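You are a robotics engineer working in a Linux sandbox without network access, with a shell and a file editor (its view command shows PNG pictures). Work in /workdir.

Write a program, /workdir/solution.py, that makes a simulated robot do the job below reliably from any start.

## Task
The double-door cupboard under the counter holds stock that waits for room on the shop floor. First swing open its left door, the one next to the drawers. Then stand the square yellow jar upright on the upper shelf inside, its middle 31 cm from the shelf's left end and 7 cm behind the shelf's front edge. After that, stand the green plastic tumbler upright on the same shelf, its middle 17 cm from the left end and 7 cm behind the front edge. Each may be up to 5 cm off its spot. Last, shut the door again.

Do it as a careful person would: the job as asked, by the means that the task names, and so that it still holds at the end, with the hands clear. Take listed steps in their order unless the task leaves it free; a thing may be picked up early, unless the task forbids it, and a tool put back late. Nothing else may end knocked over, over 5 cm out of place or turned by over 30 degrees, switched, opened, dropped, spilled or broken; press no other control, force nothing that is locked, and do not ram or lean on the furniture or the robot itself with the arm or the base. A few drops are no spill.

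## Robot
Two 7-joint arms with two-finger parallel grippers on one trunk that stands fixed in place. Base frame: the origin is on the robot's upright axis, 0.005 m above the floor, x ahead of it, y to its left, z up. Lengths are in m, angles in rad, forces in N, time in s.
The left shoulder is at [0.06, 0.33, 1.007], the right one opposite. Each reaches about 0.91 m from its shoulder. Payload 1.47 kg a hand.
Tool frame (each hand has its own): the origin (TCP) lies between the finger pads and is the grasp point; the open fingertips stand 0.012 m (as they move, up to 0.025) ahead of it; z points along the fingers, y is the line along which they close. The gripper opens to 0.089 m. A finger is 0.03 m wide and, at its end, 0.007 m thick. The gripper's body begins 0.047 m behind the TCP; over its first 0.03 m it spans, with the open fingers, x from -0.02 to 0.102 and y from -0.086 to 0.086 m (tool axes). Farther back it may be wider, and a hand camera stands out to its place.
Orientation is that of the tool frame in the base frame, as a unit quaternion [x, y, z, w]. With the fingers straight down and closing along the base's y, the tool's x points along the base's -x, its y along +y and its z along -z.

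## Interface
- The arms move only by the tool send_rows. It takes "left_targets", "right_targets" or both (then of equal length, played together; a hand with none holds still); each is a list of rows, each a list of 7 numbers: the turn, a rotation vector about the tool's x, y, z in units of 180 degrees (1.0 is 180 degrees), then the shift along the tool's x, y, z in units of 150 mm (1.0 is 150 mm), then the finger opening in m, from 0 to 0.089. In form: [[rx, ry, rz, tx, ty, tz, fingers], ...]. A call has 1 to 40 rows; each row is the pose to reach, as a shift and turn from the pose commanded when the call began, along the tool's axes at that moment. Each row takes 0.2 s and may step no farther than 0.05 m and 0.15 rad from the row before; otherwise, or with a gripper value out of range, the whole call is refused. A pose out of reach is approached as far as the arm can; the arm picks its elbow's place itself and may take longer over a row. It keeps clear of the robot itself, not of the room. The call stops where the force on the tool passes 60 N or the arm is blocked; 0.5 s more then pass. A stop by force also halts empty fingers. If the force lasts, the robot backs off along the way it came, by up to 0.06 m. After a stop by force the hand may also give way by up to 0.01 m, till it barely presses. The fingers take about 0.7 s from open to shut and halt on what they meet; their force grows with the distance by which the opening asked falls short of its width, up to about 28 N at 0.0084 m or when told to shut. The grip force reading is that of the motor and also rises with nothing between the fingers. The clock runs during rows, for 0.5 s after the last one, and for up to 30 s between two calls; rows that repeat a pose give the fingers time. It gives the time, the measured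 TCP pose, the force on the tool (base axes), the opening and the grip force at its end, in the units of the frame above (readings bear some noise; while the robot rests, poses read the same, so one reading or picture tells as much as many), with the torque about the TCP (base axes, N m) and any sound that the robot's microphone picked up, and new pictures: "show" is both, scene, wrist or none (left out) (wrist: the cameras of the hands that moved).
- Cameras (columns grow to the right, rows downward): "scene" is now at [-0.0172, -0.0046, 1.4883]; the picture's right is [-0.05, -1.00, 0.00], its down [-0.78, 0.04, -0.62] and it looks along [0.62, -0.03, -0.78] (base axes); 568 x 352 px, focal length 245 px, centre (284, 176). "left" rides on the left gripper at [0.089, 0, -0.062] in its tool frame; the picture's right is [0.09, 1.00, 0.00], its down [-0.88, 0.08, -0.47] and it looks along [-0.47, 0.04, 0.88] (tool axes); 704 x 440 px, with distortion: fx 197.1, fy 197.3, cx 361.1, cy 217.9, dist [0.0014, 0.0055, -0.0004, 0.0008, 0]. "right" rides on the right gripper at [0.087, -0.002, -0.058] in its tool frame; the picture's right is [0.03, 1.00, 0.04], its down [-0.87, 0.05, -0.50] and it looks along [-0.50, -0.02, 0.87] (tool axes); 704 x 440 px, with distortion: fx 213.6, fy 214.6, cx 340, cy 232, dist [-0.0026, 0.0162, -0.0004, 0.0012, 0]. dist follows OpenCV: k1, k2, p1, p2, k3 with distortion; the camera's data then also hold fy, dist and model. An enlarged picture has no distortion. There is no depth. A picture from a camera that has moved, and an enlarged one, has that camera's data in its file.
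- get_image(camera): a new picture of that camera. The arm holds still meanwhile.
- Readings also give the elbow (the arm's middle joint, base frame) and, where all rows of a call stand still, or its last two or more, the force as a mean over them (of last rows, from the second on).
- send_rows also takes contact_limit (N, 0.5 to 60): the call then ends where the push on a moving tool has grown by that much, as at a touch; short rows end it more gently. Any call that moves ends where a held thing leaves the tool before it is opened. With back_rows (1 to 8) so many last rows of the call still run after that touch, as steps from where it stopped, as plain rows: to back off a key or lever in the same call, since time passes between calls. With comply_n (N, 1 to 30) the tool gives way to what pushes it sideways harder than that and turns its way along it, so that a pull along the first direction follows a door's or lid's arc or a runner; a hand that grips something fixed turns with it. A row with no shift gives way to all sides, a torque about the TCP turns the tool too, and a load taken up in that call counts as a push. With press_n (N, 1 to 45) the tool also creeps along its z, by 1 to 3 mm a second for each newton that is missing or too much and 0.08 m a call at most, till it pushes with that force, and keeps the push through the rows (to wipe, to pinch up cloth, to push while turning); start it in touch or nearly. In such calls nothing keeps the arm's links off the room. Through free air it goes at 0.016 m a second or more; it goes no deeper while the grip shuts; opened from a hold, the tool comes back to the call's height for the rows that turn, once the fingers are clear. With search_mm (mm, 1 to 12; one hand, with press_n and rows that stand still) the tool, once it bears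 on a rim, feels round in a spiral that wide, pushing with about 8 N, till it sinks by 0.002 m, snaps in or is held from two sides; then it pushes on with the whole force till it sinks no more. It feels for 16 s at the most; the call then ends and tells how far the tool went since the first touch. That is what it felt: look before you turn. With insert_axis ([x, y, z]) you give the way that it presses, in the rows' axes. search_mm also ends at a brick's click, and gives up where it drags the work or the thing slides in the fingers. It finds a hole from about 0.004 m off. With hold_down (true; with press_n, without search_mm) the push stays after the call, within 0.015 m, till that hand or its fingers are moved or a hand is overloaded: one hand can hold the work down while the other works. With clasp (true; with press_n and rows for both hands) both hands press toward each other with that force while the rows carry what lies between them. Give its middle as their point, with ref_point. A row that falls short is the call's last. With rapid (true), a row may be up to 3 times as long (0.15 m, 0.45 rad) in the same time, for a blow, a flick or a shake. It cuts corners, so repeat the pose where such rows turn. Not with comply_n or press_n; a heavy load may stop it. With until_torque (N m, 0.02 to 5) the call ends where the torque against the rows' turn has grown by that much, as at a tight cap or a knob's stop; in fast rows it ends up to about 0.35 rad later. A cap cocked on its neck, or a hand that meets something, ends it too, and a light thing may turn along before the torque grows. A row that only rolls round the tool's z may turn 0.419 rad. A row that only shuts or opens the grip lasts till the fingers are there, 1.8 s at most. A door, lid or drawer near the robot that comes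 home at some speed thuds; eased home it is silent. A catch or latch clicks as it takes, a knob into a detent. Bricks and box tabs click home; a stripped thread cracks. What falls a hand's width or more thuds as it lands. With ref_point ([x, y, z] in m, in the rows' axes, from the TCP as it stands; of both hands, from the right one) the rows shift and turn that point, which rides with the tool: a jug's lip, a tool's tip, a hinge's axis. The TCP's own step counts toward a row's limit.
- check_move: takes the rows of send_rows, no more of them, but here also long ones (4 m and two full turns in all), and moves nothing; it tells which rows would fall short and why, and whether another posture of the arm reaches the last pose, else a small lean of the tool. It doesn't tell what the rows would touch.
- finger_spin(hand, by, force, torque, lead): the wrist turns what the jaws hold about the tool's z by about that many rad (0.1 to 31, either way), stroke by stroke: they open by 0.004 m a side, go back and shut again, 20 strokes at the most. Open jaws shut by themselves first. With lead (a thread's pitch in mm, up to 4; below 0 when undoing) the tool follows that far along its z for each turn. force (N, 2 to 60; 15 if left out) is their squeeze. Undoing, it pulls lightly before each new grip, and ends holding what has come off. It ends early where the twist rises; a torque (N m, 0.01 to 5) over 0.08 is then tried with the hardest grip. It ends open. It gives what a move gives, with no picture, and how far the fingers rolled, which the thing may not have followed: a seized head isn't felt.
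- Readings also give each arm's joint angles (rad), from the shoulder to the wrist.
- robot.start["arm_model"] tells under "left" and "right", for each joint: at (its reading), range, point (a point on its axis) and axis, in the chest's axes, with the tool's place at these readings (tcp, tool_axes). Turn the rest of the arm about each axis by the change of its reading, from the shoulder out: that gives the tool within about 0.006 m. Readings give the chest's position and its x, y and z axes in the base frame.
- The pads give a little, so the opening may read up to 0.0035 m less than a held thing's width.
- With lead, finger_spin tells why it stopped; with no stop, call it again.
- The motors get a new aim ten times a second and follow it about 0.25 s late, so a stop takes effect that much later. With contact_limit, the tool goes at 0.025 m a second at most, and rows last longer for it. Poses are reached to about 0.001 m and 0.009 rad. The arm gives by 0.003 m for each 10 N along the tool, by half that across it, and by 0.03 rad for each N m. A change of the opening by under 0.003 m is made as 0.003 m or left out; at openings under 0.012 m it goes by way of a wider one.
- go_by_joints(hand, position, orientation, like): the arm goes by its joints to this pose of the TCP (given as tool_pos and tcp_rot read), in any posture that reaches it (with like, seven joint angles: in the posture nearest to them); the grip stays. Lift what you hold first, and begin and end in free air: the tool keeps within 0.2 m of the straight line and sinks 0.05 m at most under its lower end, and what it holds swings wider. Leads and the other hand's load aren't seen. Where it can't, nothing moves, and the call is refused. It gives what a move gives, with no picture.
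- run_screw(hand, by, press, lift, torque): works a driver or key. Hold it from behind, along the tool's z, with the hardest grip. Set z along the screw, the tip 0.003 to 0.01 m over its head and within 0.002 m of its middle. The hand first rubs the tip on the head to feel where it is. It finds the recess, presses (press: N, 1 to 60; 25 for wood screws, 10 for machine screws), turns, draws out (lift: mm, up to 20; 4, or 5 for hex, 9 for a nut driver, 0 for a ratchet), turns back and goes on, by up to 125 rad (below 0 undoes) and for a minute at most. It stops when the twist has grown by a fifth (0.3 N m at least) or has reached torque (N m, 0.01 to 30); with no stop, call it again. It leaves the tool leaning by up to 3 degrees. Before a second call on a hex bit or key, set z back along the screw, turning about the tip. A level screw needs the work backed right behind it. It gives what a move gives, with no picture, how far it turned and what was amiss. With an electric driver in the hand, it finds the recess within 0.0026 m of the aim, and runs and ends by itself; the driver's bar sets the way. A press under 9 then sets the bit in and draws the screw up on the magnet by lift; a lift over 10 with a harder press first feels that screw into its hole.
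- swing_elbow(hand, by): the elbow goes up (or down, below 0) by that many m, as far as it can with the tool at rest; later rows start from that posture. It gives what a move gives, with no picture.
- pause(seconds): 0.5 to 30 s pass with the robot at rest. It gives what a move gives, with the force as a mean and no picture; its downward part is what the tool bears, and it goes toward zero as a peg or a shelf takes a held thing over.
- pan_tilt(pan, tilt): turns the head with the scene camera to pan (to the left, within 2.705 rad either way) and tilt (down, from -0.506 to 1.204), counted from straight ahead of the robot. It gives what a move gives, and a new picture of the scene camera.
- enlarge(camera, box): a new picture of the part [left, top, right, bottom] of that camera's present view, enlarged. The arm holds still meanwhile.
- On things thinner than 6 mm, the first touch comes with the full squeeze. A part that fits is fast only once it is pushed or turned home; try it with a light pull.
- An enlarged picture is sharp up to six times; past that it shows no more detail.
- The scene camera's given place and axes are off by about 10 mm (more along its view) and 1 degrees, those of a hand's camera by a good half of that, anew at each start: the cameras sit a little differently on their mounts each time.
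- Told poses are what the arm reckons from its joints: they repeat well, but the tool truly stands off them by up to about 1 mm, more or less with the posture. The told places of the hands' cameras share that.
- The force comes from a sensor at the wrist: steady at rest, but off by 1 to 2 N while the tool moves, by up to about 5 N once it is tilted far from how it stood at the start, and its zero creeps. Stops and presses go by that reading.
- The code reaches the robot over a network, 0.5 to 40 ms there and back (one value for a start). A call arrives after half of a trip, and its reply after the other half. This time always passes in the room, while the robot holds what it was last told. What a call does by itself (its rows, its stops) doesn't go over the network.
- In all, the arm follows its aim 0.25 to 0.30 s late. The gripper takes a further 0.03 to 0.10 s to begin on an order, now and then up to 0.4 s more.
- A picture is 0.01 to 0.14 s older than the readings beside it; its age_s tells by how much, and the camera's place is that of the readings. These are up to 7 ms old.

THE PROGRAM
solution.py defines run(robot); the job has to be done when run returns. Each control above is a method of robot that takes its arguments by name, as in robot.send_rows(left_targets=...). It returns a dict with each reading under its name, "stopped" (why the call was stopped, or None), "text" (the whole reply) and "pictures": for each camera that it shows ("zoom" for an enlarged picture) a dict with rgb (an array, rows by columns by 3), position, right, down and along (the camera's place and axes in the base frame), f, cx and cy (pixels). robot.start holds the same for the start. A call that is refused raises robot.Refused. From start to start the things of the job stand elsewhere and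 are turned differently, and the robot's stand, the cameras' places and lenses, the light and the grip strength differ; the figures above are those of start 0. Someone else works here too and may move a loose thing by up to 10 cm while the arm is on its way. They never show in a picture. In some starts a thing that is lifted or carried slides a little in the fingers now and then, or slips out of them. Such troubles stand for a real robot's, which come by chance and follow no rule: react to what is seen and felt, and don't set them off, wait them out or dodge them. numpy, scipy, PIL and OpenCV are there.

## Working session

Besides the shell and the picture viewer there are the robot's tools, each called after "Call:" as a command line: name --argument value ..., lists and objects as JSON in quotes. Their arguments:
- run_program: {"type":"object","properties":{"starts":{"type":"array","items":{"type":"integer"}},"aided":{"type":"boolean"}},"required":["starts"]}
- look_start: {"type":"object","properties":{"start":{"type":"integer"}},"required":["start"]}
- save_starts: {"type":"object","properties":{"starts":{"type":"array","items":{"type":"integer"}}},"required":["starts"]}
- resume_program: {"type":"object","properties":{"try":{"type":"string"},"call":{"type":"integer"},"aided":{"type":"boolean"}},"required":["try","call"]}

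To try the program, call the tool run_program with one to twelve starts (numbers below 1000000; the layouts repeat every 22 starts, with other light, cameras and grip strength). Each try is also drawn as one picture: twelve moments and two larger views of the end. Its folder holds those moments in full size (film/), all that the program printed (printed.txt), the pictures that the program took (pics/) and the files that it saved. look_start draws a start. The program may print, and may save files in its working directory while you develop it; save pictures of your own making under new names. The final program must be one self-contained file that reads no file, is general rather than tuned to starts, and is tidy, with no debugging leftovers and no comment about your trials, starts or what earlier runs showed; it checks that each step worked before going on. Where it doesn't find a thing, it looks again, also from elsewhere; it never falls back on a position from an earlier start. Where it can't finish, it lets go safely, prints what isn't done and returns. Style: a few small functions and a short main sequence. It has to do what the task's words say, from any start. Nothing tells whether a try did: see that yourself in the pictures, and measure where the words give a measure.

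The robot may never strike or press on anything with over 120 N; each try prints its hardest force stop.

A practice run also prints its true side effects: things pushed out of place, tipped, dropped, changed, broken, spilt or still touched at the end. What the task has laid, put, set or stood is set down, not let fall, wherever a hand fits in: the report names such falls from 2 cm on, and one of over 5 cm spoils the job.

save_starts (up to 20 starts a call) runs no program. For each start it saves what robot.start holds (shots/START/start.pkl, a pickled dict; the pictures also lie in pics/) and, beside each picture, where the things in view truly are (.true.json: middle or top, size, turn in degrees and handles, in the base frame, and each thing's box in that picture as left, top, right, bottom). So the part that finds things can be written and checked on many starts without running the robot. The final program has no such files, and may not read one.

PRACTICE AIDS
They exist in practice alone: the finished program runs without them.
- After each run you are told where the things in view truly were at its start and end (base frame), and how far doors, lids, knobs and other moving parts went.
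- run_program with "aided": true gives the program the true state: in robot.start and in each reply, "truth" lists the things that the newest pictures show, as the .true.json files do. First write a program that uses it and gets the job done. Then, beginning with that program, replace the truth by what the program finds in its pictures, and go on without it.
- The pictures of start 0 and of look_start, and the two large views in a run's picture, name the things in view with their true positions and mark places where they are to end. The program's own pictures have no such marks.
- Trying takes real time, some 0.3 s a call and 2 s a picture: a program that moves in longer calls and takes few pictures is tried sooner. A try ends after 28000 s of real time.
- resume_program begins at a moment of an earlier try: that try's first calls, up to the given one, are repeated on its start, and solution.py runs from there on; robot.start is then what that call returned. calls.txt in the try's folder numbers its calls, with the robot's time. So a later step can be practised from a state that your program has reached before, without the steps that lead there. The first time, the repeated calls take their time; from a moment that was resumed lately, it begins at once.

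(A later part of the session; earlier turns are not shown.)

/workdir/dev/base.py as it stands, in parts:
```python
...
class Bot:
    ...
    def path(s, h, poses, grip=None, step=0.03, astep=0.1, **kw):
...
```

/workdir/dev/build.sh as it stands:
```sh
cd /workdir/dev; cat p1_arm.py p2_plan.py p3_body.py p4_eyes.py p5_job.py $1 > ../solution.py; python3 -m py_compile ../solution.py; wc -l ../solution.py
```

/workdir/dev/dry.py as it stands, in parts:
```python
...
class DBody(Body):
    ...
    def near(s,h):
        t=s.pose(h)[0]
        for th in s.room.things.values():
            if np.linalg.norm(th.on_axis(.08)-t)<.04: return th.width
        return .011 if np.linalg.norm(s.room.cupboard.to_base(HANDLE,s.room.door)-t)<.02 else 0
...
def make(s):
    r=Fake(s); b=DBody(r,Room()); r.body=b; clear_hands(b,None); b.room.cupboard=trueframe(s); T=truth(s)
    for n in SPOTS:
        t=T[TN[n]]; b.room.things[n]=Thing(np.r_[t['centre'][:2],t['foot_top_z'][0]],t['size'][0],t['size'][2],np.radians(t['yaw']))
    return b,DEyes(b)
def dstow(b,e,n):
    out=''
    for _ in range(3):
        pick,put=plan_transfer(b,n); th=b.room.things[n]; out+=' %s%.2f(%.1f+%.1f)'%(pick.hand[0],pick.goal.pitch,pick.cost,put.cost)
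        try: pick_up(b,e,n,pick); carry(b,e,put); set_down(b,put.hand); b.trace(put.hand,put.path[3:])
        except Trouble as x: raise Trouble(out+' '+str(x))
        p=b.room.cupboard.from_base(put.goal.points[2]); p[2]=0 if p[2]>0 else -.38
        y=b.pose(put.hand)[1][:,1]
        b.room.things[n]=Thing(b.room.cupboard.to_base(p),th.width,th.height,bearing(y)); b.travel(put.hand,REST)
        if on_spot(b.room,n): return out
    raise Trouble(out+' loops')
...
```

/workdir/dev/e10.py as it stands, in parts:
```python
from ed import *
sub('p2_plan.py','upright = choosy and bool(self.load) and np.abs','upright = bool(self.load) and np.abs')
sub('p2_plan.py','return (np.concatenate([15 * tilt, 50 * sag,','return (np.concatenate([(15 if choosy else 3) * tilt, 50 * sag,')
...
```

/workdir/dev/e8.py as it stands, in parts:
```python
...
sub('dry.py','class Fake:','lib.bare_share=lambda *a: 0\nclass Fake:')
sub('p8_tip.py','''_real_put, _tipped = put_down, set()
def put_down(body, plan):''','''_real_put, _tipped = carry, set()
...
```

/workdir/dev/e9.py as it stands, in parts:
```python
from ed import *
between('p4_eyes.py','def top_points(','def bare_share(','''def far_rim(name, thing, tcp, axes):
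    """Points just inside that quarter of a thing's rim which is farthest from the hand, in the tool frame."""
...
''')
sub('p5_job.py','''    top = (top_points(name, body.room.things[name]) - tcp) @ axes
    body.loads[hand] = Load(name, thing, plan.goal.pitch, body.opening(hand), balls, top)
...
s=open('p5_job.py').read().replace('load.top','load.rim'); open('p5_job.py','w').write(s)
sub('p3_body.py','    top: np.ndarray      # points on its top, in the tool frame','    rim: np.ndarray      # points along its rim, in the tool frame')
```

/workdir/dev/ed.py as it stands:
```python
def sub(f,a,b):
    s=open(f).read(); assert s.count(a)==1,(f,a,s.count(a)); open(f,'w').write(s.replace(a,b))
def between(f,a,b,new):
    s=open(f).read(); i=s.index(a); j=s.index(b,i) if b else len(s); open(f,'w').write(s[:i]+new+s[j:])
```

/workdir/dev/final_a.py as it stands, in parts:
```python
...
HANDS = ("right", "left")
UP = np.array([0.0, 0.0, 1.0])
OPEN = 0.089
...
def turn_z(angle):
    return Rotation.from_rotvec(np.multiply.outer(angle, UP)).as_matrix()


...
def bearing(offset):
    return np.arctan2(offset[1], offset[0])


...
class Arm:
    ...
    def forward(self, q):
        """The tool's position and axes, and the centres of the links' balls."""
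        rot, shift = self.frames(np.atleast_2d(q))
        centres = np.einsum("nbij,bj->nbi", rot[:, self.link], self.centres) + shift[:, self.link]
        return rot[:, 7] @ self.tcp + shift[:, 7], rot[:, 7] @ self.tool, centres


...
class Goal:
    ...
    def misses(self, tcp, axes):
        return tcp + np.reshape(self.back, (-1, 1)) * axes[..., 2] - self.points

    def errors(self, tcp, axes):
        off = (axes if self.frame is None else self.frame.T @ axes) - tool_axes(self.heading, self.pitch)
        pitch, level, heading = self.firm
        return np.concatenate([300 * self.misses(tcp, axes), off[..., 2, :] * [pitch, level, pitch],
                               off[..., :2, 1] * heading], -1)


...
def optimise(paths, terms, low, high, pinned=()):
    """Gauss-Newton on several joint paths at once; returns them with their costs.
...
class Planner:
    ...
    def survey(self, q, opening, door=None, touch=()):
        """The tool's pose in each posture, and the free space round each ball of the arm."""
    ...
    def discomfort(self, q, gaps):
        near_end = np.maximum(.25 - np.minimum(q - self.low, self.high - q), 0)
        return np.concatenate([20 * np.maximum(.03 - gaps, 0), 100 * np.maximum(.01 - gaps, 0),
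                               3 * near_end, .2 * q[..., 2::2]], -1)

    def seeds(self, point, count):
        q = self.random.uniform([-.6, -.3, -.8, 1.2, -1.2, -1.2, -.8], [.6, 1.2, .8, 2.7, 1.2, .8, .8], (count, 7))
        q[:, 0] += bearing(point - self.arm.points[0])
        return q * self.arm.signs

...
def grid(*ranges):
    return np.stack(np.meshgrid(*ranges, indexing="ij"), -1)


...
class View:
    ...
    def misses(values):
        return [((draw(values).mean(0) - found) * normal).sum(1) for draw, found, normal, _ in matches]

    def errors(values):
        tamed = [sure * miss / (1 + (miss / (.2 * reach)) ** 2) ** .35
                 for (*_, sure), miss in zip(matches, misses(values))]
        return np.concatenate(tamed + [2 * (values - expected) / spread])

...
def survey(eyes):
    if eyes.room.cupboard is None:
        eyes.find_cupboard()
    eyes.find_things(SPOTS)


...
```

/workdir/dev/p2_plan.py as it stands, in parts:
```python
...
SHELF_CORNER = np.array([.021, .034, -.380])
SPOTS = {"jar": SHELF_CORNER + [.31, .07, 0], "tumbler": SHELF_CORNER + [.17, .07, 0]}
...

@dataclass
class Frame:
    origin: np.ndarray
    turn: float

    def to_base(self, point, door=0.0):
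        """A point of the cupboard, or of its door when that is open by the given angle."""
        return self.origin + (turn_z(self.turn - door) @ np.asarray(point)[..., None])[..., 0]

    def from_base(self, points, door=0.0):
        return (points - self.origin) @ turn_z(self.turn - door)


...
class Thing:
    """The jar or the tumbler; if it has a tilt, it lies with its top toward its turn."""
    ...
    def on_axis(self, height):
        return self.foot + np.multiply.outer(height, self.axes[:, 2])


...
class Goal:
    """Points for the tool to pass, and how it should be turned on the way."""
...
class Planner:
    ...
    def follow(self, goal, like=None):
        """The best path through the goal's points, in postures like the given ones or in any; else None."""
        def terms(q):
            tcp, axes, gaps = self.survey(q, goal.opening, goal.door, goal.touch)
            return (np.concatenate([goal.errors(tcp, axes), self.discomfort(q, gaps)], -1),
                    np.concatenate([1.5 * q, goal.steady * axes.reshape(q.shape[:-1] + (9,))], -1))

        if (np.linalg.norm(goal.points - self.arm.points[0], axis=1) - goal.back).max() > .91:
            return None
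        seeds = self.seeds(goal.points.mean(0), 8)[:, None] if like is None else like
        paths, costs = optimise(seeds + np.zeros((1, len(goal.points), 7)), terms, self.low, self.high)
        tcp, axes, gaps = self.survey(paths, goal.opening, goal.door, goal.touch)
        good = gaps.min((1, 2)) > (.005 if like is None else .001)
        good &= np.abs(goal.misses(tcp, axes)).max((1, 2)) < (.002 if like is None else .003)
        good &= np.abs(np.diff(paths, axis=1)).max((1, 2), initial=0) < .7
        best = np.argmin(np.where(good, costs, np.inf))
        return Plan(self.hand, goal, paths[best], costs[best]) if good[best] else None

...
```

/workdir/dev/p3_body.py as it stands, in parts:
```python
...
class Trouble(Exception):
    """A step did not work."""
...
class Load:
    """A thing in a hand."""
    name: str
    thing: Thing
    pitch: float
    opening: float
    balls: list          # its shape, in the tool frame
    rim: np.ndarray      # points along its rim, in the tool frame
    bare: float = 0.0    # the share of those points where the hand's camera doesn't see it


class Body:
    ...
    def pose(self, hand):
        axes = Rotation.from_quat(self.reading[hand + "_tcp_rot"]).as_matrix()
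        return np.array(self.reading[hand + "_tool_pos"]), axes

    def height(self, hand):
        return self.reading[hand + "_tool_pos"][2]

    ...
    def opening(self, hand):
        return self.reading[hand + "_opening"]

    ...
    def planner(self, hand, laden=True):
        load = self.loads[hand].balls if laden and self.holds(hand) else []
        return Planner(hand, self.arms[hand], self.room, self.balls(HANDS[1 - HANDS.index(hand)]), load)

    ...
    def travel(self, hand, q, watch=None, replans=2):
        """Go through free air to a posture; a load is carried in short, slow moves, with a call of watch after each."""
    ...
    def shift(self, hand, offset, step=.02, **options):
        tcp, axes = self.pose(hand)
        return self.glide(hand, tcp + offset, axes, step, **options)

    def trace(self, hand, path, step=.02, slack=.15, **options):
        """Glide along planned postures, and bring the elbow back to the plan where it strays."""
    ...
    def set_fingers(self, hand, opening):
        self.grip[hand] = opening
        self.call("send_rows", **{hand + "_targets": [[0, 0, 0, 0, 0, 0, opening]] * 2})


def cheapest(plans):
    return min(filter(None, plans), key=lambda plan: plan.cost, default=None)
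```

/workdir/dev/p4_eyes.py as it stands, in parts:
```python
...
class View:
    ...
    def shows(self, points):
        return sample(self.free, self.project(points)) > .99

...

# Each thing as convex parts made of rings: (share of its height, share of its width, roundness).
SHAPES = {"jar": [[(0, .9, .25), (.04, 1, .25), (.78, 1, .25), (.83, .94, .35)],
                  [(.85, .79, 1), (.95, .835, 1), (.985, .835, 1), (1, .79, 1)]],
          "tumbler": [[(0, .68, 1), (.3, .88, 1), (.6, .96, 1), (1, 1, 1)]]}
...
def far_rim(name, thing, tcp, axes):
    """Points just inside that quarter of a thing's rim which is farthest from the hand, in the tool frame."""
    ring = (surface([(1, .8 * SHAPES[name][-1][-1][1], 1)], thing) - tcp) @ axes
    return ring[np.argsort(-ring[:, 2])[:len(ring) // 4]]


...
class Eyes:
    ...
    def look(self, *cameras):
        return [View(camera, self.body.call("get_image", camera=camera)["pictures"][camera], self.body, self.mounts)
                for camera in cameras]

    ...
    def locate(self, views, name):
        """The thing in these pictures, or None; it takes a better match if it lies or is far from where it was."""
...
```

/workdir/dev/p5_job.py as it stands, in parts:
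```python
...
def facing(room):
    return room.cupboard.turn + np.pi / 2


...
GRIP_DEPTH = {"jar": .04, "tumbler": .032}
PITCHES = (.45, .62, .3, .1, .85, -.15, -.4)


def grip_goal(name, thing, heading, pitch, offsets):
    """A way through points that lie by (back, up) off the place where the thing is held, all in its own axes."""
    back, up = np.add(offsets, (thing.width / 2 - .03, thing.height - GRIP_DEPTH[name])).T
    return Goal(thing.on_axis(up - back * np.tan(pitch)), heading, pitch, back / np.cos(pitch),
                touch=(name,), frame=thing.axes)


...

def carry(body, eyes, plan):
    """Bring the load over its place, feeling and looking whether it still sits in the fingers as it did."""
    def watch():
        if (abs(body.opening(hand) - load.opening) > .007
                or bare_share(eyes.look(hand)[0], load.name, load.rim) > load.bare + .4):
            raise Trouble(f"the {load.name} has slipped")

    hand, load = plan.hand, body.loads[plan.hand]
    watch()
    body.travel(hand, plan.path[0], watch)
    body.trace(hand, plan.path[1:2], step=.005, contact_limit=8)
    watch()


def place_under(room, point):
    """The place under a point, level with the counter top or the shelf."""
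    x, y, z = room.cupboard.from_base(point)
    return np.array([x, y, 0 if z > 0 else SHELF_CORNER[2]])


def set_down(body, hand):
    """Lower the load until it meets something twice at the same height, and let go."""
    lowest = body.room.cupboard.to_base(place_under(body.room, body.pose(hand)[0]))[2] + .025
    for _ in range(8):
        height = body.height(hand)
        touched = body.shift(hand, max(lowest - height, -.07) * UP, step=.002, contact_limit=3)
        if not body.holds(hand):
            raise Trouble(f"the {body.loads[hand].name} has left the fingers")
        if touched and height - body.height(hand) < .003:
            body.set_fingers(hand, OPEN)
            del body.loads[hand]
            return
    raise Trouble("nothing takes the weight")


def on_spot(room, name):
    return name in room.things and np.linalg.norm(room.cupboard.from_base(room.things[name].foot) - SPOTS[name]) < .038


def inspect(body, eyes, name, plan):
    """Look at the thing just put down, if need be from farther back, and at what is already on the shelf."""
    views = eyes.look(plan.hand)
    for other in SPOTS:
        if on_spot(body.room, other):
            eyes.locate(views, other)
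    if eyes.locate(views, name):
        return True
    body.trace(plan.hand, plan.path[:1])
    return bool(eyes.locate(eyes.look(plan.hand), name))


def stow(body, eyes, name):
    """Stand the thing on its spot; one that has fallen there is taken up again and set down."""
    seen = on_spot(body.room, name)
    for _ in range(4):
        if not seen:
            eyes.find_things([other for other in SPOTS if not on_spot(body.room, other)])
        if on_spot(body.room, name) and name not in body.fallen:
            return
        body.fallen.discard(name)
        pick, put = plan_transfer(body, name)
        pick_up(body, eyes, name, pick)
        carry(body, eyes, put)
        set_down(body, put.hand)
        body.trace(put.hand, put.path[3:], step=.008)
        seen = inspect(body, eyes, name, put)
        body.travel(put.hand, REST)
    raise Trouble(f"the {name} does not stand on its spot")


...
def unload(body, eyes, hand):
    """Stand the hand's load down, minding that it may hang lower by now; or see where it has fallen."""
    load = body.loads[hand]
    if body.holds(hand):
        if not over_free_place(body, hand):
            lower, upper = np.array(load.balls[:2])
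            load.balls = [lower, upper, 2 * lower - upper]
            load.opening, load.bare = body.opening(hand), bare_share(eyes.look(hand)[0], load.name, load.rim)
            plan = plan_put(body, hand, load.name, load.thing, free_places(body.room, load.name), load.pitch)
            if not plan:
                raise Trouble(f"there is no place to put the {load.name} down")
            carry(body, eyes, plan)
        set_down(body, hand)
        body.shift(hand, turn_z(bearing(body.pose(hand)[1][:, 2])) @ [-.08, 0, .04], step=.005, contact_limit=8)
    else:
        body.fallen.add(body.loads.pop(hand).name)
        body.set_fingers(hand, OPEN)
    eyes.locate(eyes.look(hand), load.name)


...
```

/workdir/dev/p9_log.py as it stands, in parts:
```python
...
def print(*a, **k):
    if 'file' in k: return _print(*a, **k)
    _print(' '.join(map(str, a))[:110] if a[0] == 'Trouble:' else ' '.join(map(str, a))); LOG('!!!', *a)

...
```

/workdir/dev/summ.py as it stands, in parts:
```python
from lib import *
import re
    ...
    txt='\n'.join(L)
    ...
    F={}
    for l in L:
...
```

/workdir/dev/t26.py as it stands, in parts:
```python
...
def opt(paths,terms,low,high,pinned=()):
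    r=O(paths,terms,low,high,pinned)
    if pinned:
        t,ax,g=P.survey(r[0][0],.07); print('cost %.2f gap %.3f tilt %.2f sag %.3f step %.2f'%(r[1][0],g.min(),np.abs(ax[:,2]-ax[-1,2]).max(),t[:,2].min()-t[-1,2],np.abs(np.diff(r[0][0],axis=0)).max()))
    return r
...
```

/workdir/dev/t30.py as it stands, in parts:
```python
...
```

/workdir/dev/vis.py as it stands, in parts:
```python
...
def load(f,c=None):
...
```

```bash
cd /workdir/dev && cat > e11.py <<'EOF'
from ed import *
sub('p3_body.py','''@dataclass
class Load:''','''@dataclass
class Grip:
    """A way to hold a thing."""
    width: float         # of the thing between the fingers
    depth: float         # of the TCP under its top
    square: bool         # whether the jaws have to lie along two of its faces
    pitch: float = 0.0


@dataclass
class Load:''')
sub('p3_body.py','''    thing: Thing
    pitch: float
''','''    thing: Thing
    grip: Grip
''')
sub('p2_plan.py','.max() > .91:','.max() > .92:')
between('p5_job.py','def grip_goal(','def carry(','''def place_under(room, point):
    """The place under a point, level with the counter top or the shelf."""
    x, y, z = room.cupboard.from_base(point)
    return np.array([x, y, 0 if z > 0 else SHELF_CORNER[2]])


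def free_places(room, name, places=COUNTER_PLACES):
    """Those of the places that are clear of the other things."""
    others = [room.cupboard.from_base(thing.foot) for other, thing in room.things.items() if other != name]
    return [place for place in places if all(np.linalg.norm(place - foot) > .16 for foot in others)]


def grip_goal(name, thing, heading, grip, offsets):
    """A way through points that lie by (back, up) off the place where the thing is held, all in its own axes."""
    back, up = np.add(offsets, (grip.width / 2 - .03, thing.height - grip.depth)).T
    return Goal(thing.on_axis(up - back * np.tan(grip.pitch)), heading, grip.pitch, back / np.cos(grip.pitch),
                touch=(name,), frame=thing.axes)


def pick_goal(room, name, heading, grip):
    """Before the thing, over it, down round it in two moves, and up; if it lies at an edge, also away from that."""
    thing, over = room.things[name], max(grip.depth + .03, .045)
    heading -= thing.turn
    if thing.tilt:
        heading, offsets = 0, [(.13, .01), (.07, .01), (.035, 0), (0, 0), (.07, 0)]
    elif grip.square:
        heading = np.round(heading / (np.pi / 2)) * np.pi / 2
        offsets = [(.11, over + .02), (.015, over), (0, over - .02), (0, 0), (0, over)]
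    else:
        offsets = [(.11, over + .02), (.025, over), (.025, 0), (0, 0), (0, over)]
    goal = grip_goal(name, thing, heading, grip, offsets)
    x, y, z = place_under(room, thing.on_axis(thing.height / 2))
    if thing.tilt and y < .1 and free_places(room, name, [(x, .1, z)]):
        goal.points[-1] += turn_z(facing(room)) @ [.1 - y, 0, 0]
    return replace(goal, firm=(30, 60, 60)) if grip.square else goal


def put_goal(room, name, thing, place, grip):
    """Before the place, over it, down on it, and back from it."""
    standing = Thing(room.cupboard.to_base(place), thing.width, thing.height, facing(room))
    over = .045 if place[2] < 0 else .08
    return grip_goal(name, standing, 0, grip, [(.1, over + .035), (0, over), (0, 0), (.08, .04)])


def plan_pick(body, hand, name, grip):
    thing = body.room.things[name]
    sides = np.array([-1, 1] if grip.square and not thing.tilt else [0]) * np.pi / 4
    return cheapest(body.planner(hand).follow(pick_goal(body.room, name, heading, grip))
                    for heading in bearing(thing.foot - body.arms[hand].points[0]) + sides)


def plan_put(body, hand, name, thing, places, grip):
    """A plan for the first of the places that the hand reaches; the later ones count as worse."""
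    for rank, place in enumerate(places):
        plan = body.planner(hand, laden=False).follow(put_goal(body.room, name, thing, place, grip))
        if plan:
            return replace(plan, cost=plan.cost + rank)
    return None


def ways_to_stow(room, name):
    """Grips and places to put the thing, best first; if it lies or stands badly, it first goes on the counter."""
    thing = room.things[name]
    shelf, counter = SPOTS[name] + [[0, 0, 0], [0, -.012, 0], [.015, -.02, 0]], free_places(room, name)
    by_body = Grip(thing.width, GRIP_DEPTH[name], square=name == "jar")
    by_neck = Grip(NECK * thing.width, -.005, square=False)
    if thing.tilt:
        return [(by_body, counter), (by_body, shelf)]
    return [(by_body, shelf), (by_body, counter)] + ([(by_neck, counter)] if name == "jar" else [])


def plan_transfer(body, name):
    """A grip, and plans to pick the thing up and to put it down."""
    for way, places in ways_to_stow(body.room, name):
        options = []
        for rank, pitch in enumerate(PITCHES):
            grip = replace(way, pitch=pitch)
            for hand in HANDS:
                pick = plan_pick(body, hand, name, grip)
                put = pick and plan_put(body, hand, name, body.room.things[name], places, grip)
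                if put:
                    options.append((pick.cost + put.cost, grip, pick, put))
            if any(cost < 1.5 or rank > 1 for cost, *_ in options):
                break
        if options:
            return min(options, key=lambda option: option[0])[1:]
    raise Trouble(f"neither hand reaches the {name}")


def aim_again(body, eyes, name, grip, plan, tolerance):
    """Look at the things from where the hand is now, and fit the plan to what that shows."""
    room, views = body.room, eyes.look(plan.hand)
    before = room.things[name]
    seen = {other: eyes.locate(views, other) for other in SPOTS if other == name or not on_spot(room, other)}
    if not seen[name] or np.linalg.norm(seen[name].foot - before.foot) > tolerance:
        raise Trouble(f"the {name} is no longer where it was")
    plan = body.planner(plan.hand).follow(pick_goal(room, name, before.turn + plan.goal.heading, grip), plan.path)
    if not plan:
        raise Trouble(f"the way to the {name} is not clear")
    return plan


def grasp(body, eyes, name, grip, hand):
    """Shut the fingers on the thing, unless a last look shows that it has been moved."""
    thing = body.room.things[name]
    seen = eyes.locate(eyes.look(hand), name)
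    if seen and np.linalg.norm(seen.foot - thing.foot) > .015:
        raise Trouble(f"the {name} is no longer where it was")
    body.set_fingers(hand, 0.0)
    if not -.016 < body.opening(hand) - grip.width < .012:
        raise Trouble(f"the fingers did not close on the {name}")
    tcp, axes = body.pose(hand)
    balls = [(*((thing.on_axis(height) - tcp) @ axes), .055) for height in (.03, thing.height - .04)]
    body.loads[hand] = Load(name, thing, grip, body.opening(hand), balls, far_rim(name, thing, tcp, axes))
    del body.room.things[name]


def pick_up(body, eyes, name, grip, plan):
    hand = plan.hand
    body.set_fingers(hand, OPEN)
    body.travel(hand, plan.path[0])
    safe_height = body.height(hand)
    try:
        plan = aim_again(body, eyes, name, grip, plan, tolerance=.045)
        body.trace(hand, plan.path[1:2])
        plan = aim_again(body, eyes, name, grip, plan, tolerance=.02)
        body.trace(hand, plan.path[2:4], step=.004, slack=1, contact_limit=5)
        grasp(body, eyes, name, grip, hand)
    except Trouble:
        body.set_fingers(hand, OPEN)
        body.shift(hand, (safe_height - body.height(hand)) * UP, step=.004, contact_limit=5)
        raise
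    body.trace(hand, plan.path[4:], step=.01)


''')
s=open('p5_job.py').read(); i=s.rindex('def place_under('); j=s.index('def set_down('); open('p5_job.py','w').write(s[:i]+s[j:])
sub('p5_job.py','PITCHES = (.45, .62, .3, .1, .85, -.15, -.4)\n','PITCHES = (.45, .62, .3, .1, .85, -.15, -.4)\nCOUNTER_PLACES = [(x, y, 0) for x in (.3, .15, .45, 0) for y in (.12, .07)]\n')
sub('p5_job.py','''        pick, put = plan_transfer(body, name)
        pick_up(body, eyes, name, pick)''','''        grip, pick, put = plan_transfer(body, name)
        pick_up(body, eyes, name, grip, pick)''')
sub('p5_job.py','load.name), load.pitch)','load.name), load.grip)')
sub('p4_eyes.py','''# Each thing as convex parts''','''NECK = .835  # the jar's neck, as a share of its width
# Each thing as convex parts''')
sub('p4_eyes.py','(.95, .835, 1), (.985, .835, 1)','(.95, NECK, 1), (.985, NECK, 1)')
sub('dry.py',"pick,put=plan_transfer(b,n); th=b.room.things[n]; out+=' %s%.2f","grip,pick,put=plan_transfer(b,n); b.width=grip.width; th=b.room.things[n]; out+=' N'*(grip.depth<0)+' %s%.2f")
sub('dry.py','pick_up(b,e,n,pick)','pick_up(b,e,n,grip,pick)')
sub('dry.py','np.linalg.norm(th.on_axis(.08)-t)<.04: return th.width','np.linalg.norm(th.on_axis(.1)-t)<.045: return s.width')
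sub('p8_tip.py','load.pitch','load.grip')
EOF
python3 e11.py; cat o1.txt o2.txt | grep -o "^([^)]*)" | tr '\n' ',' | sed 's/^/[/; s/$/]/' > hard.txt; (python3 t30.py "range(0,22,2)" hard.txt > o3.txt 2>&1 & python3 t30.py "range(1,22,2)" hard.txt > o4.txt 2>&1; wait); cat o3.txt o4.txt
```

```text
(2, 'jar', 1) [0.33 0.38] d 0.772 back 0.065  N r0.45(0.1+0.4) r0.45(0.3+0.3) 18s
(2, 'jar', 5) [0.52 0.37] d 0.673 right door 0.060  N r0.45(0.5+0.7) r0.45(0.3+0.3) 19s
(2, 'jar', 6) [0.49 0.44] d 0.746 back row 0.030  N r0.45(0.4+0.4) r0.45(0.3+0.3) 20s
(20, 'jar', 0) [0.51 0.28] d 0.876 right door 0.060  N l0.45(0.2+0.3) l0.45(0.1+0.3) 18s
(20, 'jar', 1) [0.44 0.26] d 0.834 tumbler 0.045  N l0.62(0.4+0.3) l0.45(0.1+0.3) 19s
(20, 'tumbler', 0) [0.37 0.39] d 0.953 back 0.061 TROUBLE neither hand reaches the tumbler 0s
(20, 'tumbler', 1) [0.3  0.37] d 0.922 jug 0.041 TROUBLE neither hand reaches the tumbler 6s
(20, 'tumbler', 7) [0.43 0.36] d 0.932 right door 0.062 TROUBLE neither hand reaches the tumbler 1s
cases 8
(3, 'jar', 7) [0.5  0.36] d 0.781 right door 0.060  N r0.45(0.3+0.3) r0.45(0.2+0.3) 19s
(9, 'jar', 0) [0.44 0.3 ] d 0.918 right door 0.060 TROUBLE neither hand reaches the jar 16s
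(21, 'jar', 0) [0.45 0.34] d 0.943 right door 0.061 TROUBLE neither hand reaches the jar 0s
(21, 'jar', 1) [0.38 0.31] d 0.916 right door 0.091 TROUBLE neither hand reaches the jar 15s
(21, 'jar', 7) [0.52 0.31] d 0.897 right door 0.060  N r-0.15(0.7+0.6) l0.45(0.2+0.5) 22s
cases 5
```

```bash
cd /workdir/dev && cat > t31.py <<'EOF'
from dry import *
from scipy.optimize import minimize
b,e=make(9); A=b.arms['right']; print(A.points[0])
for z in (.96,.99,1.03,1.075):
    r=min((minimize(lambda q:-np.linalg.norm((A.forward(q)[0][0]-A.points[0])[:2])+30*(A.forward(q)[0][0][2]-z)**2+.1*(q[2::2]**2).sum(),[0,1.3,0,q4,0,0,0],bounds=list(zip(A.low,A.high))) for q4 in (.5,1,2)),key=lambda r:r.fun)
    print(z,r.x,-r.fun,'pitch',np.arcsin(-A.forward(r.x)[1][0][2,2]))
R=b.room; R.door=np.pi/2; th=R.things['jar']; th.foot[:2]=[0.969,-0.244]; print(th)
P=b.planner('right')
for g in (Grip(NECK*th.width,-.005,False),Grip(th.width,.04,True)):
  for p in (.45,.3,.1,-.15,-.3,-.4):
    goal=pick_goal(R,'jar',bearing(th.foot-A.points[0]),replace(g,pitch=p))
    def terms(q):
        tcp,axes,gaps=P.survey(q,goal.opening,goal.door,goal.touch)
        return (np.concatenate([goal.errors(tcp,axes),P.discomfort(q,gaps)],-1),np.concatenate([1.5*q,goal.steady*axes.reshape(q.shape[:-1]+(9,))],-1))
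    paths,c=optimise(P.seeds(goal.points.mean(0),8)[:,None]+np.zeros((1,5,7)),terms,P.low,P.high); q=paths[c.argmin()]
    tcp,axes,gaps=P.survey(q,goal.opening,goal.door,goal.touch)
    print(p,'%.2f'%c.min(),'miss',np.abs(goal.misses(tcp,axes)).max(1),'gap %.3f'%gaps.min(),q[3].round(2),'pitch %.2f'%np.arcsin(-axes[3,2,2]))
EOF
python3 t31.py
```

```text
[ 0.06  -0.33   1.007]
0.96 [-0.     1.444 -0.     0.4   -0.     0.076 -0.   ] 0.9058701796376266 pitch 0.34917434459358526
0.99 [-0.     1.412 -0.     0.4   -0.     0.076 -0.   ] 0.9069069403502471 pitch 0.3166769741499109
1.03 [-0.     1.368 -0.     0.4   -0.     0.076 -0.   ] 0.9067726700830866 pitch 0.27337106565233743
1.075 [ 0.     1.32  -0.     0.4    0.     0.076 -0.   ] 0.9045479230116722 pitch 0.22459464990434572
Thing(foot=array([ 0.969, -0.244,  0.904]), width=0.079, height=0.122, turn=np.float64(-1.7976891295541595), tilt=0.0)
0.45 50.43 miss [0.    0.001 0.    0.027 0.042] gap 0.082 [ 0.09  1.25  0.    0.55  0.02  0.23 -0.03] pitch 0.46
0.3 18.92 miss [0.    0.    0.    0.014 0.027] gap 0.062 [ 0.09  1.29  0.    0.55 -0.    0.05 -0.  ] pitch 0.32
0.1 17.30 miss [0.    0.    0.    0.014 0.02 ] gap 0.044 [ 0.31  1.45 -1.1   0.55  0.12 -0.03  0.97] pitch 0.11
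-0.15 16.63 miss [0.    0.    0.    0.013 0.024] gap 0.036 [ 0.32  1.65 -2.01  0.55  0.03  0.01  1.96] pitch -0.16
-0.3 18.67 miss [0.    0.    0.001 0.013 0.017] gap 0.004 [ 0.26  1.74 -2.45  0.55  0.02  0.07  2.42] pitch -0.30
-0.4 39.40 miss [0.029 0.    0.003 0.017 0.021] gap -0.009 [ 0.21  1.78 -2.68  0.55  0.07  0.1   2.59] pitch -0.37
0.45 53.37 miss [0.    0.001 0.025 0.015 0.03 ] gap 0.052 [ 0.29  1.34 -0.67  0.55  0.01  0.29  0.71] pitch 0.43
0.3 8.05 miss [0.    0.    0.007 0.002 0.012] gap 0.050 [ 0.33  1.4  -0.89  0.55  0.05  0.17  0.88] pitch 0.29
0.1 0.88 miss [0.    0.    0.001 0.001 0.001] gap 0.030 [ 0.39  1.54 -1.35  0.59  0.09  0.04  1.29] pitch 0.10
-0.15 1.81 miss [0.    0.    0.001 0.002 0.001] gap -0.000 [ 0.38  1.71 -1.96  0.59 -0.02  0.07  1.99] pitch -0.12
-0.3 7.99 miss [0.    0.    0.001 0.007 0.001] gap -0.017 [ 0.37  1.73 -2.09  0.56 -0.18  0.14  2.26] pitch -0.21
-0.4 19.50 miss [0.    0.    0.005 0.008 0.009] gap -0.029 [ 0.07  1.35  0.31  0.55 -2.76  0.73  2.45] pitch -0.26
```

```bash
cd /workdir/dev && cat > e12.py <<'EOF'
from ed import *
sub('p3_body.py','''    square: bool         #''','''    back: float          # how far the TCP stays short of its axis
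    square: bool         #''')
sub('p5_job.py','(grip.width / 2 - .03, thing.height - grip.depth)','(grip.back, thing.height - grip.depth)')
between('p5_job.py','    by_body = Grip(','def plan_transfer(','''    usual = Grip(thing.width, GRIP_DEPTH[name], back=thing.width / 2 - .03, square=name == "jar")
    ways = [(usual, shelf), (usual, counter)]
    if thing.tilt:
        return ways[::-1]
    if name == "jar":
        by_fingertips = replace(usual, back=thing.width / 2 - .008)
        by_neck = Grip(NECK * thing.width, -.005, back=.006, square=False)
        ways += [(by_fingertips, counter), (by_neck, counter)]
    return ways


''')
sub('p2_plan.py','.max() > .92:','.max() > .91:')
EOF
python3 e12.py; (python3 t30.py "range(0,22,2)" hard.txt > o3.txt 2>&1 & python3 t30.py "range(1,22,2)" hard.txt > o4.txt 2>&1; wait); cat o3.txt o4.txt
```

```text
(2, 'jar', 1) [0.33 0.38] d 0.772 back 0.065  r0.45(0.7+0.4) r0.45(0.3+0.3) 18s
(2, 'jar', 5) [0.52 0.37] d 0.673 right door 0.060  N r0.45(0.5+0.7) r0.45(0.3+0.3) 23s
(2, 'jar', 6) [0.49 0.44] d 0.746 back row 0.030  N r0.45(0.4+0.7) r0.45(0.3+0.3) 25s
(20, 'jar', 0) [0.51 0.28] d 0.876 right door 0.060  N l0.45(0.2+0.3) l0.45(0.1+0.3) 22s
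(20, 'jar', 1) [0.44 0.26] d 0.834 tumbler 0.045  N l0.45(0.4+0.3) l0.45(0.1+0.3) 20s
(20, 'tumbler', 0) [0.37 0.39] d 0.953 back 0.061 TROUBLE neither hand reaches the tumbler 0s
(20, 'tumbler', 1) [0.3  0.37] d 0.922 jug 0.041 TROUBLE neither hand reaches the tumbler 1s
(20, 'tumbler', 7) [0.43 0.36] d 0.932 right door 0.062 TROUBLE neither hand reaches the tumbler 0s
cases 8
(3, 'jar', 7) [0.5  0.36] d 0.781 right door 0.060  N r0.45(0.3+0.4) r0.45(0.1+0.3) 21s
(9, 'jar', 0) [0.44 0.3 ] d 0.918 right door 0.060  r0.45(0.6+0.3) r0.45(0.1+0.5) 17s
(21, 'jar', 0) [0.45 0.34] d 0.943 right door 0.061 TROUBLE neither hand reaches the jar 3s
(21, 'jar', 1) [0.38 0.31] d 0.916 right door 0.091  l0.45(0.7+0.3) l0.45(0.1+0.5) 19s
(21, 'jar', 7) [0.52 0.31] d 0.897 right door 0.060  r0.45(0.3+0.4) l0.45(0.2+0.5) 19s
cases 5
```

```bash
cd /workdir/dev && cat > p8_grips.py <<'EOF'


# ---- development only: move the jar by its neck, then far away by the fingertips
_real_ways, _n = ways_to_stow, [0]
def ways_to_stow(room, name):
    ways = _real_ways(room, name)
    if len(ways) < 4: return ways
    _n[0] += 1
    if _n[0] == 1: return ways[3:] + ways
    P = grid(np.arange(.36, .51, .02), np.arange(.15, .39, .005), [0]).reshape(-1, 3); B = room.cupboard.to_base(P)
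    d = np.hypot(B[:, 0] - .06, np.abs(B[:, 1]) - .33)
    far = [P[np.abs(d - k).argmin()] for k in (.925, .92, .915, .91, .9)]
    return [(ways[2][0], far)] + ways[2:] if _n[0] == 2 else ways
EOF
sh build.sh "p8_grips.py p9_log.py"
```

```text
1371 ../solution.py
```

Call:
run_program --starts '[22009,141,153,138,152,136,134]' --aided true

```text
start 22009: the program ran to its end; ended at 451 s after 275 calls; force stops 0; side effects: none; picture: runs/027_start22009/film.png
truly, at the start (base frame, m): left double base unit door middle [0.68, -0.045, 0.515], turned to 0.0 degrees (shut 0.0, open 108.0); square jar middle [0.88, -0.255, 0.965], turned -103.0 degrees; plastic tumbler middle [0.844, 0.137, 0.96], turned -9.0 degrees
truly, at the end (base frame, m): left double base unit door middle [0.68, -0.045, 0.515], turned to -0.0 degrees (shut 0.0, open 108.0); square jar middle [0.778, -0.15, 0.585], turned -80.0 degrees; top double base unit shelf top [0.974, -0.262, 0.524], turned -88.0 degrees; plastic tumbler middle [0.772, -0.011, 0.58], turned 9.0 degrees
truly, parts that move: left double base unit door turns from 0 (shut) to 108 (open) degrees: 0 at the start, 0 to 92.6 on the way, -0 at the end; right double base unit door turns from 0 (shut) to 108 (open) degrees: 0 at the start, 0 to 0 on the way, 0 at the end; shop scale tare button slides from 0 (shut) to 2 (open) mm: -0 at the start, -0 to -0 on the way, -0 at the end; top drawer slides from 0 (shut) to 475 (open) mm: 0 at the start, 0 to 0 on the way, 0 at the end; printer print key slides from 0 (shut) to 2 (open) mm: -0 at the start, -0 to -0 on the way, -0 at the end; second drawer slides from 0 (shut) to 475 (open) mm: 0 at the start, 0 to 0 on the way, 0 at the end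; printer power key slides from 0 (shut) to 2 (open) mm: -0 at the start, -0 to -0 on the way, -0 at the end
Trouble: the jar does not stand on its spot
Trouble: the tumbler is no longer where it was

start 141: the program ran to its end; ended at 443 s after 261 calls; force stops 0; side effects: none; picture: runs/027_start141/film.png
truly, at the start (base frame, m): left double base unit door middle [0.68, -0.045, 0.515], turned to 0.0 degrees (shut 0.0, open 108.0); square jar middle [0.88, -0.255, 0.965], turned -103.0 degrees; plastic tumbler middle [0.844, 0.137, 0.96], turned -9.0 degrees
truly, at the end (base frame, m): left double base unit door middle [0.68, -0.045, 0.515], turned to -0.0 degrees (shut 0.0, open 108.0); square jar middle [0.779, -0.15, 0.585], turned -85.0 degrees; top double base unit shelf top [0.974, -0.262, 0.524], turned -88.0 degrees; plastic tumbler middle [0.774, -0.01, 0.58], turned 10.0 degrees
truly, parts that move: left double base unit door turns from 0 (shut) to 108 (open) degrees: 0 at the start, 0 to 89.8 on the way, -0 at the end; right double base unit door turns from 0 (shut) to 108 (open) degrees: 0 at the start, 0 to 0 on the way, 0 at the end; shop scale tare button slides from 0 (shut) to 2 (open) mm: -0 at the start, -0 to -0 on the way, -0 at the end; top drawer slides from 0 (shut) to 475 (open) mm: 0 at the start, 0 to 0 on the way, 0 at the end
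Trouble: the jar does not stand on its spot

start 153: the program ran to its end; ended at 463 s after 289 calls; force stops 0; side effects: none; picture: runs/027_start153/film.png
truly, at the start (base frame, m): left double base unit door middle [0.628, 0.192, 0.507], turned to 0.0 degrees (shut 0.0, open 108.0); square jar middle [0.86, -0.032, 0.957], turned 93.0 degrees; plastic tumbler middle [0.766, 0.389, 0.955], turned -26.0 degrees
truly, at the end (base frame, m): left double base unit door middle [0.628, 0.192, 0.507], turned to -0.0 degrees (shut 0.0, open 108.0); square jar middle [0.724, 0.084, 0.577], turned 174.0 degrees; plastic tumbler middle [0.723, 0.223, 0.575], turned -28.0 degrees
truly, parts that move: left double base unit door turns from 0 (shut) to 108 (open) degrees: 0 at the start, 0 to 74.9 on the way, -0 at the end; right double base unit door turns from 0 (shut) to 108 (open) degrees: 0 at the start, 0 to 0 on the way, 0 at the end; shop scale tare button slides from 0 (shut) to 2 (open) mm: -0 at the start, -0 to -0 on the way, -0 at the end; top drawer slides from 0 (shut) to 475 (open) mm: 0 at the start, 0 to 0 on the way, 0 at the end
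Trouble: the jar does not stand on its spot

start 138: the program ran to its end; ended at 368 s after 219 calls; force stops 0; side effects: none; picture: runs/027_start138/film.png
truly, at the start (base frame, m): left double base unit door middle [0.696, -0.04, 0.513], turned to 0.0 degrees (shut 0.0, open 108.0); square jar middle [0.747, -0.076, 0.966], turned -152.0 degrees; plastic tumbler middle [0.889, 0.029, 0.958], turned -172.0 degrees
truly, at the end (base frame, m): left double base unit door middle [0.696, -0.04, 0.513], turned to -0.0 degrees (shut 0.0, open 108.0); square jar middle [0.806, -0.136, 0.586], turned -171.0 degrees; plastic tumbler middle [0.792, 0.0, 0.578], turned 154.0 degrees
truly, parts that move: left double base unit door turns from 0 (shut) to 108 (open) degrees: 0 at the start, 0 to 89.9 on the way, -0 at the end; right double base unit door turns from 0 (shut) to 108 (open) degrees: 0 at the start, 0 to 0 on the way, 0 at the end
Trouble: the jar has left the fingers
Trouble: the jar has slipped
Trouble: the tumbler is no longer where it was

start 152: the program ran to its end; ended at 362 s after 233 calls; force stops 0; side effects: none; picture: runs/027_start152/film.png
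truly, at the start (base frame, m): left double base unit door middle [0.618, 0.377, 0.511], turned to 0.0 degrees (shut 0.0, open 108.0); square jar middle [0.813, 0.112, 0.958], turned -124.0 degrees; plastic tumbler middle [0.915, 0.259, 0.957], turned -99.0 degrees
truly, at the end (base frame, m): left double base unit door middle [0.618, 0.377, 0.511], turned to -0.0 degrees (shut 0.0, open 108.0); square jar middle [0.723, 0.277, 0.578], turned 177.0 degrees; top double base unit shelf top [0.921, 0.174, 0.521], turned -86.0 degrees; plastic tumbler middle [0.712, 0.416, 0.577], turned -81.0 degrees
truly, parts that move: left double base unit door turns from 0 (shut) to 108 (open) degrees: 0 at the start, 0 to 69.3 on the way, -0 at the end; right double base unit door turns from 0 (shut) to 108 (open) degrees: 0 at the start, 0 to 0 on the way, 0 at the end; shop scale tare button slides from 0 (shut) to 2 (open) mm: -0 at the start, -0 to -0 on the way, -0 at the end
Trouble: the jar has slipped

start 136: the program ran to its end; ended at 407 s after 254 calls; force stops 0; side effects: none; picture: runs/027_start136/film.png
truly, at the start (base frame, m): left double base unit door middle [0.617, -0.414, 0.517], turned to 0.0 degrees (shut 0.0, open 108.0); square jar middle [0.457, -0.806, 0.969], turned -152.0 degrees; plastic tumbler middle [0.644, -0.548, 0.963], turned -31.0 degrees
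truly, at the end (base frame, m): left double base unit door middle [0.617, -0.414, 0.517], turned to -0.0 degrees (shut 0.0, open 108.0); square jar middle [0.603, -0.557, 0.589], turned -137.0 degrees; top double base unit shelf top [0.648, -0.778, 0.527], turned -137.0 degrees
truly, parts that move: left double base unit door turns from 0 (shut) to 108 (open) degrees: 0 at the start, 0 to 90.9 on the way, -0 at the end; right double base unit door turns from 0 (shut) to 108 (open) degrees: 0 at the start, 0 to 0 on the way, 0 at the end; shop scale tare button slides from 0 (shut) to 2 (open) mm: -0 at the start, -0 to -0 on the way, -0 at the end
Trouble: the jar has slipped

start 134: the program ran to its end; ended at 409 s after 258 calls; force stops 0; side effects: none; picture: runs/027_start134/film.png
truly, at the start (base frame, m): left double base unit door middle [0.634, -0.102, 0.516], turned to 0.0 degrees (shut 0.0, open 108.0); square jar middle [0.758, -0.498, 0.968], turned -121.0 degrees; plastic tumbler middle [0.683, -0.139, 0.965], turned 47.0 degrees
truly, at the end (base frame, m): left double base unit door middle [0.634, -0.102, 0.516], turned to -0.0 degrees (shut 0.0, open 108.0); square jar middle [0.631, -0.248, 0.588], turned -129.0 degrees; top double base unit shelf top [0.685, -0.464, 0.526], turned -134.0 degrees; plastic tumbler middle [0.726, -0.145, 0.585], turned -13.0 degrees; shop scale tare button middle [0.428, -0.701, 0.97], slid to -0.0 (shut 0.0, open 0.002)
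truly, parts that move: left double base unit door turns from 0 (shut) to 108 (open) degrees: 0 at the start, 0 to 90 on the way, -0 at the end; shop scale tare button slides from 0 (shut) to 2 (open) mm: -0 at the start, -0 to -0 on the way, -0 at the end; right double base unit door turns from 0 (shut) to 108 (open) degrees: 0 at the start, 0 to 0 on the way, 0 at the end; spray bottle trigger turns from 0 (shut) to 20 (open) degrees: -0 at the start, -0 to -0 on the way, -0 at the end
Trouble: the jar has slipped
```

```bash
cd /workdir/dev && cat > t32.py <<'EOF'
from lib import *
for r in sorted(glob.glob('/workdir/runs/%s_*'%sys.argv[1])):
    print(os.path.basename(r)); cur=None
    for l in open(r+'/log.txt'):
        m=re.match(r'(\d+) [\d.]+ (\S+) ([lr]) (\[[^]]*\]).* F (\[[^]]*\]) o (\S+) (\S+).* s (\[[^]]*\]) t(\d+)',l)
        if l.startswith('!!!'): print('    ',l.strip()[:60])
        if not m: continue
        t,p=np.array(eval(m[4])),np.array(eval(m[8])); rel=(int(np.linalg.norm((p-t)[:2])*1000),int((t-p)[2]*1000))
        if 'grasp/set_fingers' in m[2] and rel[0]<60 and abs(rel[1])<100:
            cur=[m[1],'d %.3f'%np.hypot(p[0]-.06,p[1]-(.33 if m[3]=='l' else -.33)),m[6],rel,[]]
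        elif cur and 'set_fingers' in m[2]: print('  ',*cur[:4],'tilt',' '.join(cur[4])); cur=None
        elif cur: cur[4].append(m[9]+('(%s,%s,%s)'%(m[6],m[7],rel) if abs(float(m[6])-float(cur[2]))>.003 or abs(rel[1]-cur[3][1])>6 else ''))
EOF
python3 t32.py 027 | cut -c1-220; python3 summ.py 027 | grep -v Trouble | cut -c1-150
```

```text
027_start134
   51 d 0.721 0.0632 (8, 69) tilt 0 3 3 5 5 5 5 3 3 1 4 1 2 2 6(0.0632,25.6,(12, 77)) 6(0.0632,25.1,(13, 77)) 6(0.0632,25.5,(12, 76)) 5(0.0632,25.3,(12, 77)) 5(0.0632,25.5,(12, 76))
     !!! Trouble: the jar has slipped
   98 d 0.499 0.0804 (33, 23) tilt 9 13 14 12 11
   125 d 0.498 0.0828 (11, 24) tilt 1 1 4 4 2 6 6 3 6 7 7 5 5 2 3 4 3 3 2 2 1 3 2 2 0 0
027_start136
   76 d 0.620 0.0688 (5, 68) tilt 1 2 2 2 1 1 1 2 1 2 3 3 2 0 12(0.0652,27.7,(14, 72)) 8(0.0652,27.3,(9, 72)) 4(0.0652,27.1,(4, 72)) 3(0.0652,27.2,(4, 72))
     !!! Trouble: the jar has slipped
   122 d 0.519 0.0828 (35, 23) tilt 19 18 18
   146 d 0.503 0.0857 (11, 22) tilt 0 0 2 2 2 0 2 3 3 3 0 5 6 5 0 0 2 0 0 1 0 0
027_start138
     !!! Trouble: the jar has left the fingers
   49 d 0.732 0.0663 (6, 70) tilt 1 0 0 1 9(0.0624,21.5,(11, 76)) 0(0.0,17.6,(27, 100))
     !!! Trouble: the jar has slipped
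   76 d 0.756 0.0796 (31, 24) tilt 12 11 7
   98 d 0.747 0.0815 (9, 24) tilt 0 0 0 0 1 2 2 3 3 4 3 3 3 2 0 0
     !!! Trouble: the tumbler is no longer where it was
027_start141
   50 d 0.824 0.0612 (7, 67) tilt 2 2 2 1 1 1 1 1 1
   80 d 0.766 0.0765 (32, 22) tilt 0 2 1 2 3 2 2 1 0 0 1 0 0
   116 d 0.911 0.0768 (31, 21) tilt 0 0 0 0 0 0 0 1 1 0 0
   150 d 0.764 0.0783 (8, 21) tilt 0 0 0 0 0 2 1 0 1 0 0 1 0 0 0
     !!! Trouble: the jar does not stand on its spot
027_start152
   47 d 0.784 0.0676 (7, 66) tilt 1 3 3 3 3 3 3 2 2
     !!! Trouble: the jar has slipped
   77 d 0.678 0.0835 (35, 19) tilt 17 16 16
   99 d 0.674 0.0864 (12, 19) tilt 1 0 2 3 3 0 0 0 0 1 1 2 1 1 1 5 6 6 5 0 1 4 4 4 4 1 1 1 0 0 0 0 0
027_start153
   48 d 0.878 0.0609 (6, 68) tilt 0 1 0 0 0 0 1 0 0 0 0
   84 d 0.812 0.0759 (31, 23) tilt 0 3 0 0 3 3 8 8 7 7 4 4 6 6 6 4 4 7 8 3 0 0
   132 d 0.921 0.0759 (31, 21) tilt 0 1 1 1 1 0 1 1 0 0 1 0 0
   171 d 0.714 0.0777 (8, 23) tilt 0 1 1 1 2 2 2 6 5 6 2 2 5 5 1 2 2 0 0
     !!! Trouble: the jar does not stand on its spot
027_start22009
   50 d 0.824 0.0616 (6, 67) tilt 1 1 0 1 0 0 0 0
   78 d 0.765 0.0764 (31, 21) tilt 1 4 5 5 5 3 3 0 0 0 0 0 0 0 0 0
   117 d 0.911 0.0764 (32, 21) tilt 0 1 1 1 1 1 1 1 8 7
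   150 d 0.760 0.0785 (8, 21) tilt 0 0 1 1 1 5 5 6 4 5 4 4 4 4
     !!! Trouble: the jar does not stand on its spot
     !!! Trouble: the tumbler is no longer where it was
134( 2) j [0 5] t0/14 t [-1  1] t0/7 {'else': 3, 'pull': 9, 'push': 1} minq 0.13 dq 0.22 door 90>90 90>90 0>0 pan 0 bare [['0.00', '0.58'], ['0.00', '
136( 4) j [0 0] t0/19 t [0 0] t0/2 {'else': 7, 'pull': 5, 'push': 1} minq 0.24 dq 0.37 door 54>54 90>89 90>90 0>0 pan 4 bare [['0.00', '0.92'], ['0.00
138( 6) j [-1  6] t0/12 t [2 5] t0/5 {'else': 6, 'pull': 7, 'push': 2} minq 0.24 dq 0.14 door 90>89 90>90 0>0 pan 0 bare [['0.00', '0.92'], ['0.00', '
141( 9) j [1 2] t0/3 t [1 1] t0/4 {'else': 5, 'pull': 10, 'push': 1} minq 0.15 dq 0.18 door 90>89 90>89 0>0 pan 0 bare [['0.00', '0.00'], ['0.00', '0.
152(20) j [0 3] t0/17 t [1 2] t0/3 {'else': 9, 'pull': 9, 'push': 1} minq 0.26 dq 0.09 door 69>69 69>69 0>0 pan 0 bare [['0.00', '1.00'], ['0.00', '0.
153(21) j [1 1] t0/8 t [2 0] t0/2 {'else': 2, 'pull': 7, 'push': 0} minq 0.17 dq 0.3 door 75>75 75>75 0>0 pan 2 bare [['0.00', '0.00'], ['0.00', '0.00
22009( 9) j [1 1] t0/8 t [ 2 -2] t0/6 {'else': 4, 'pull': 7, 'push': 1} minq 0.18 dq 0.18 door 90>90 90>92 0>0 pan 0 bare [['0.00', '0.00'], ['0.00', 
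```

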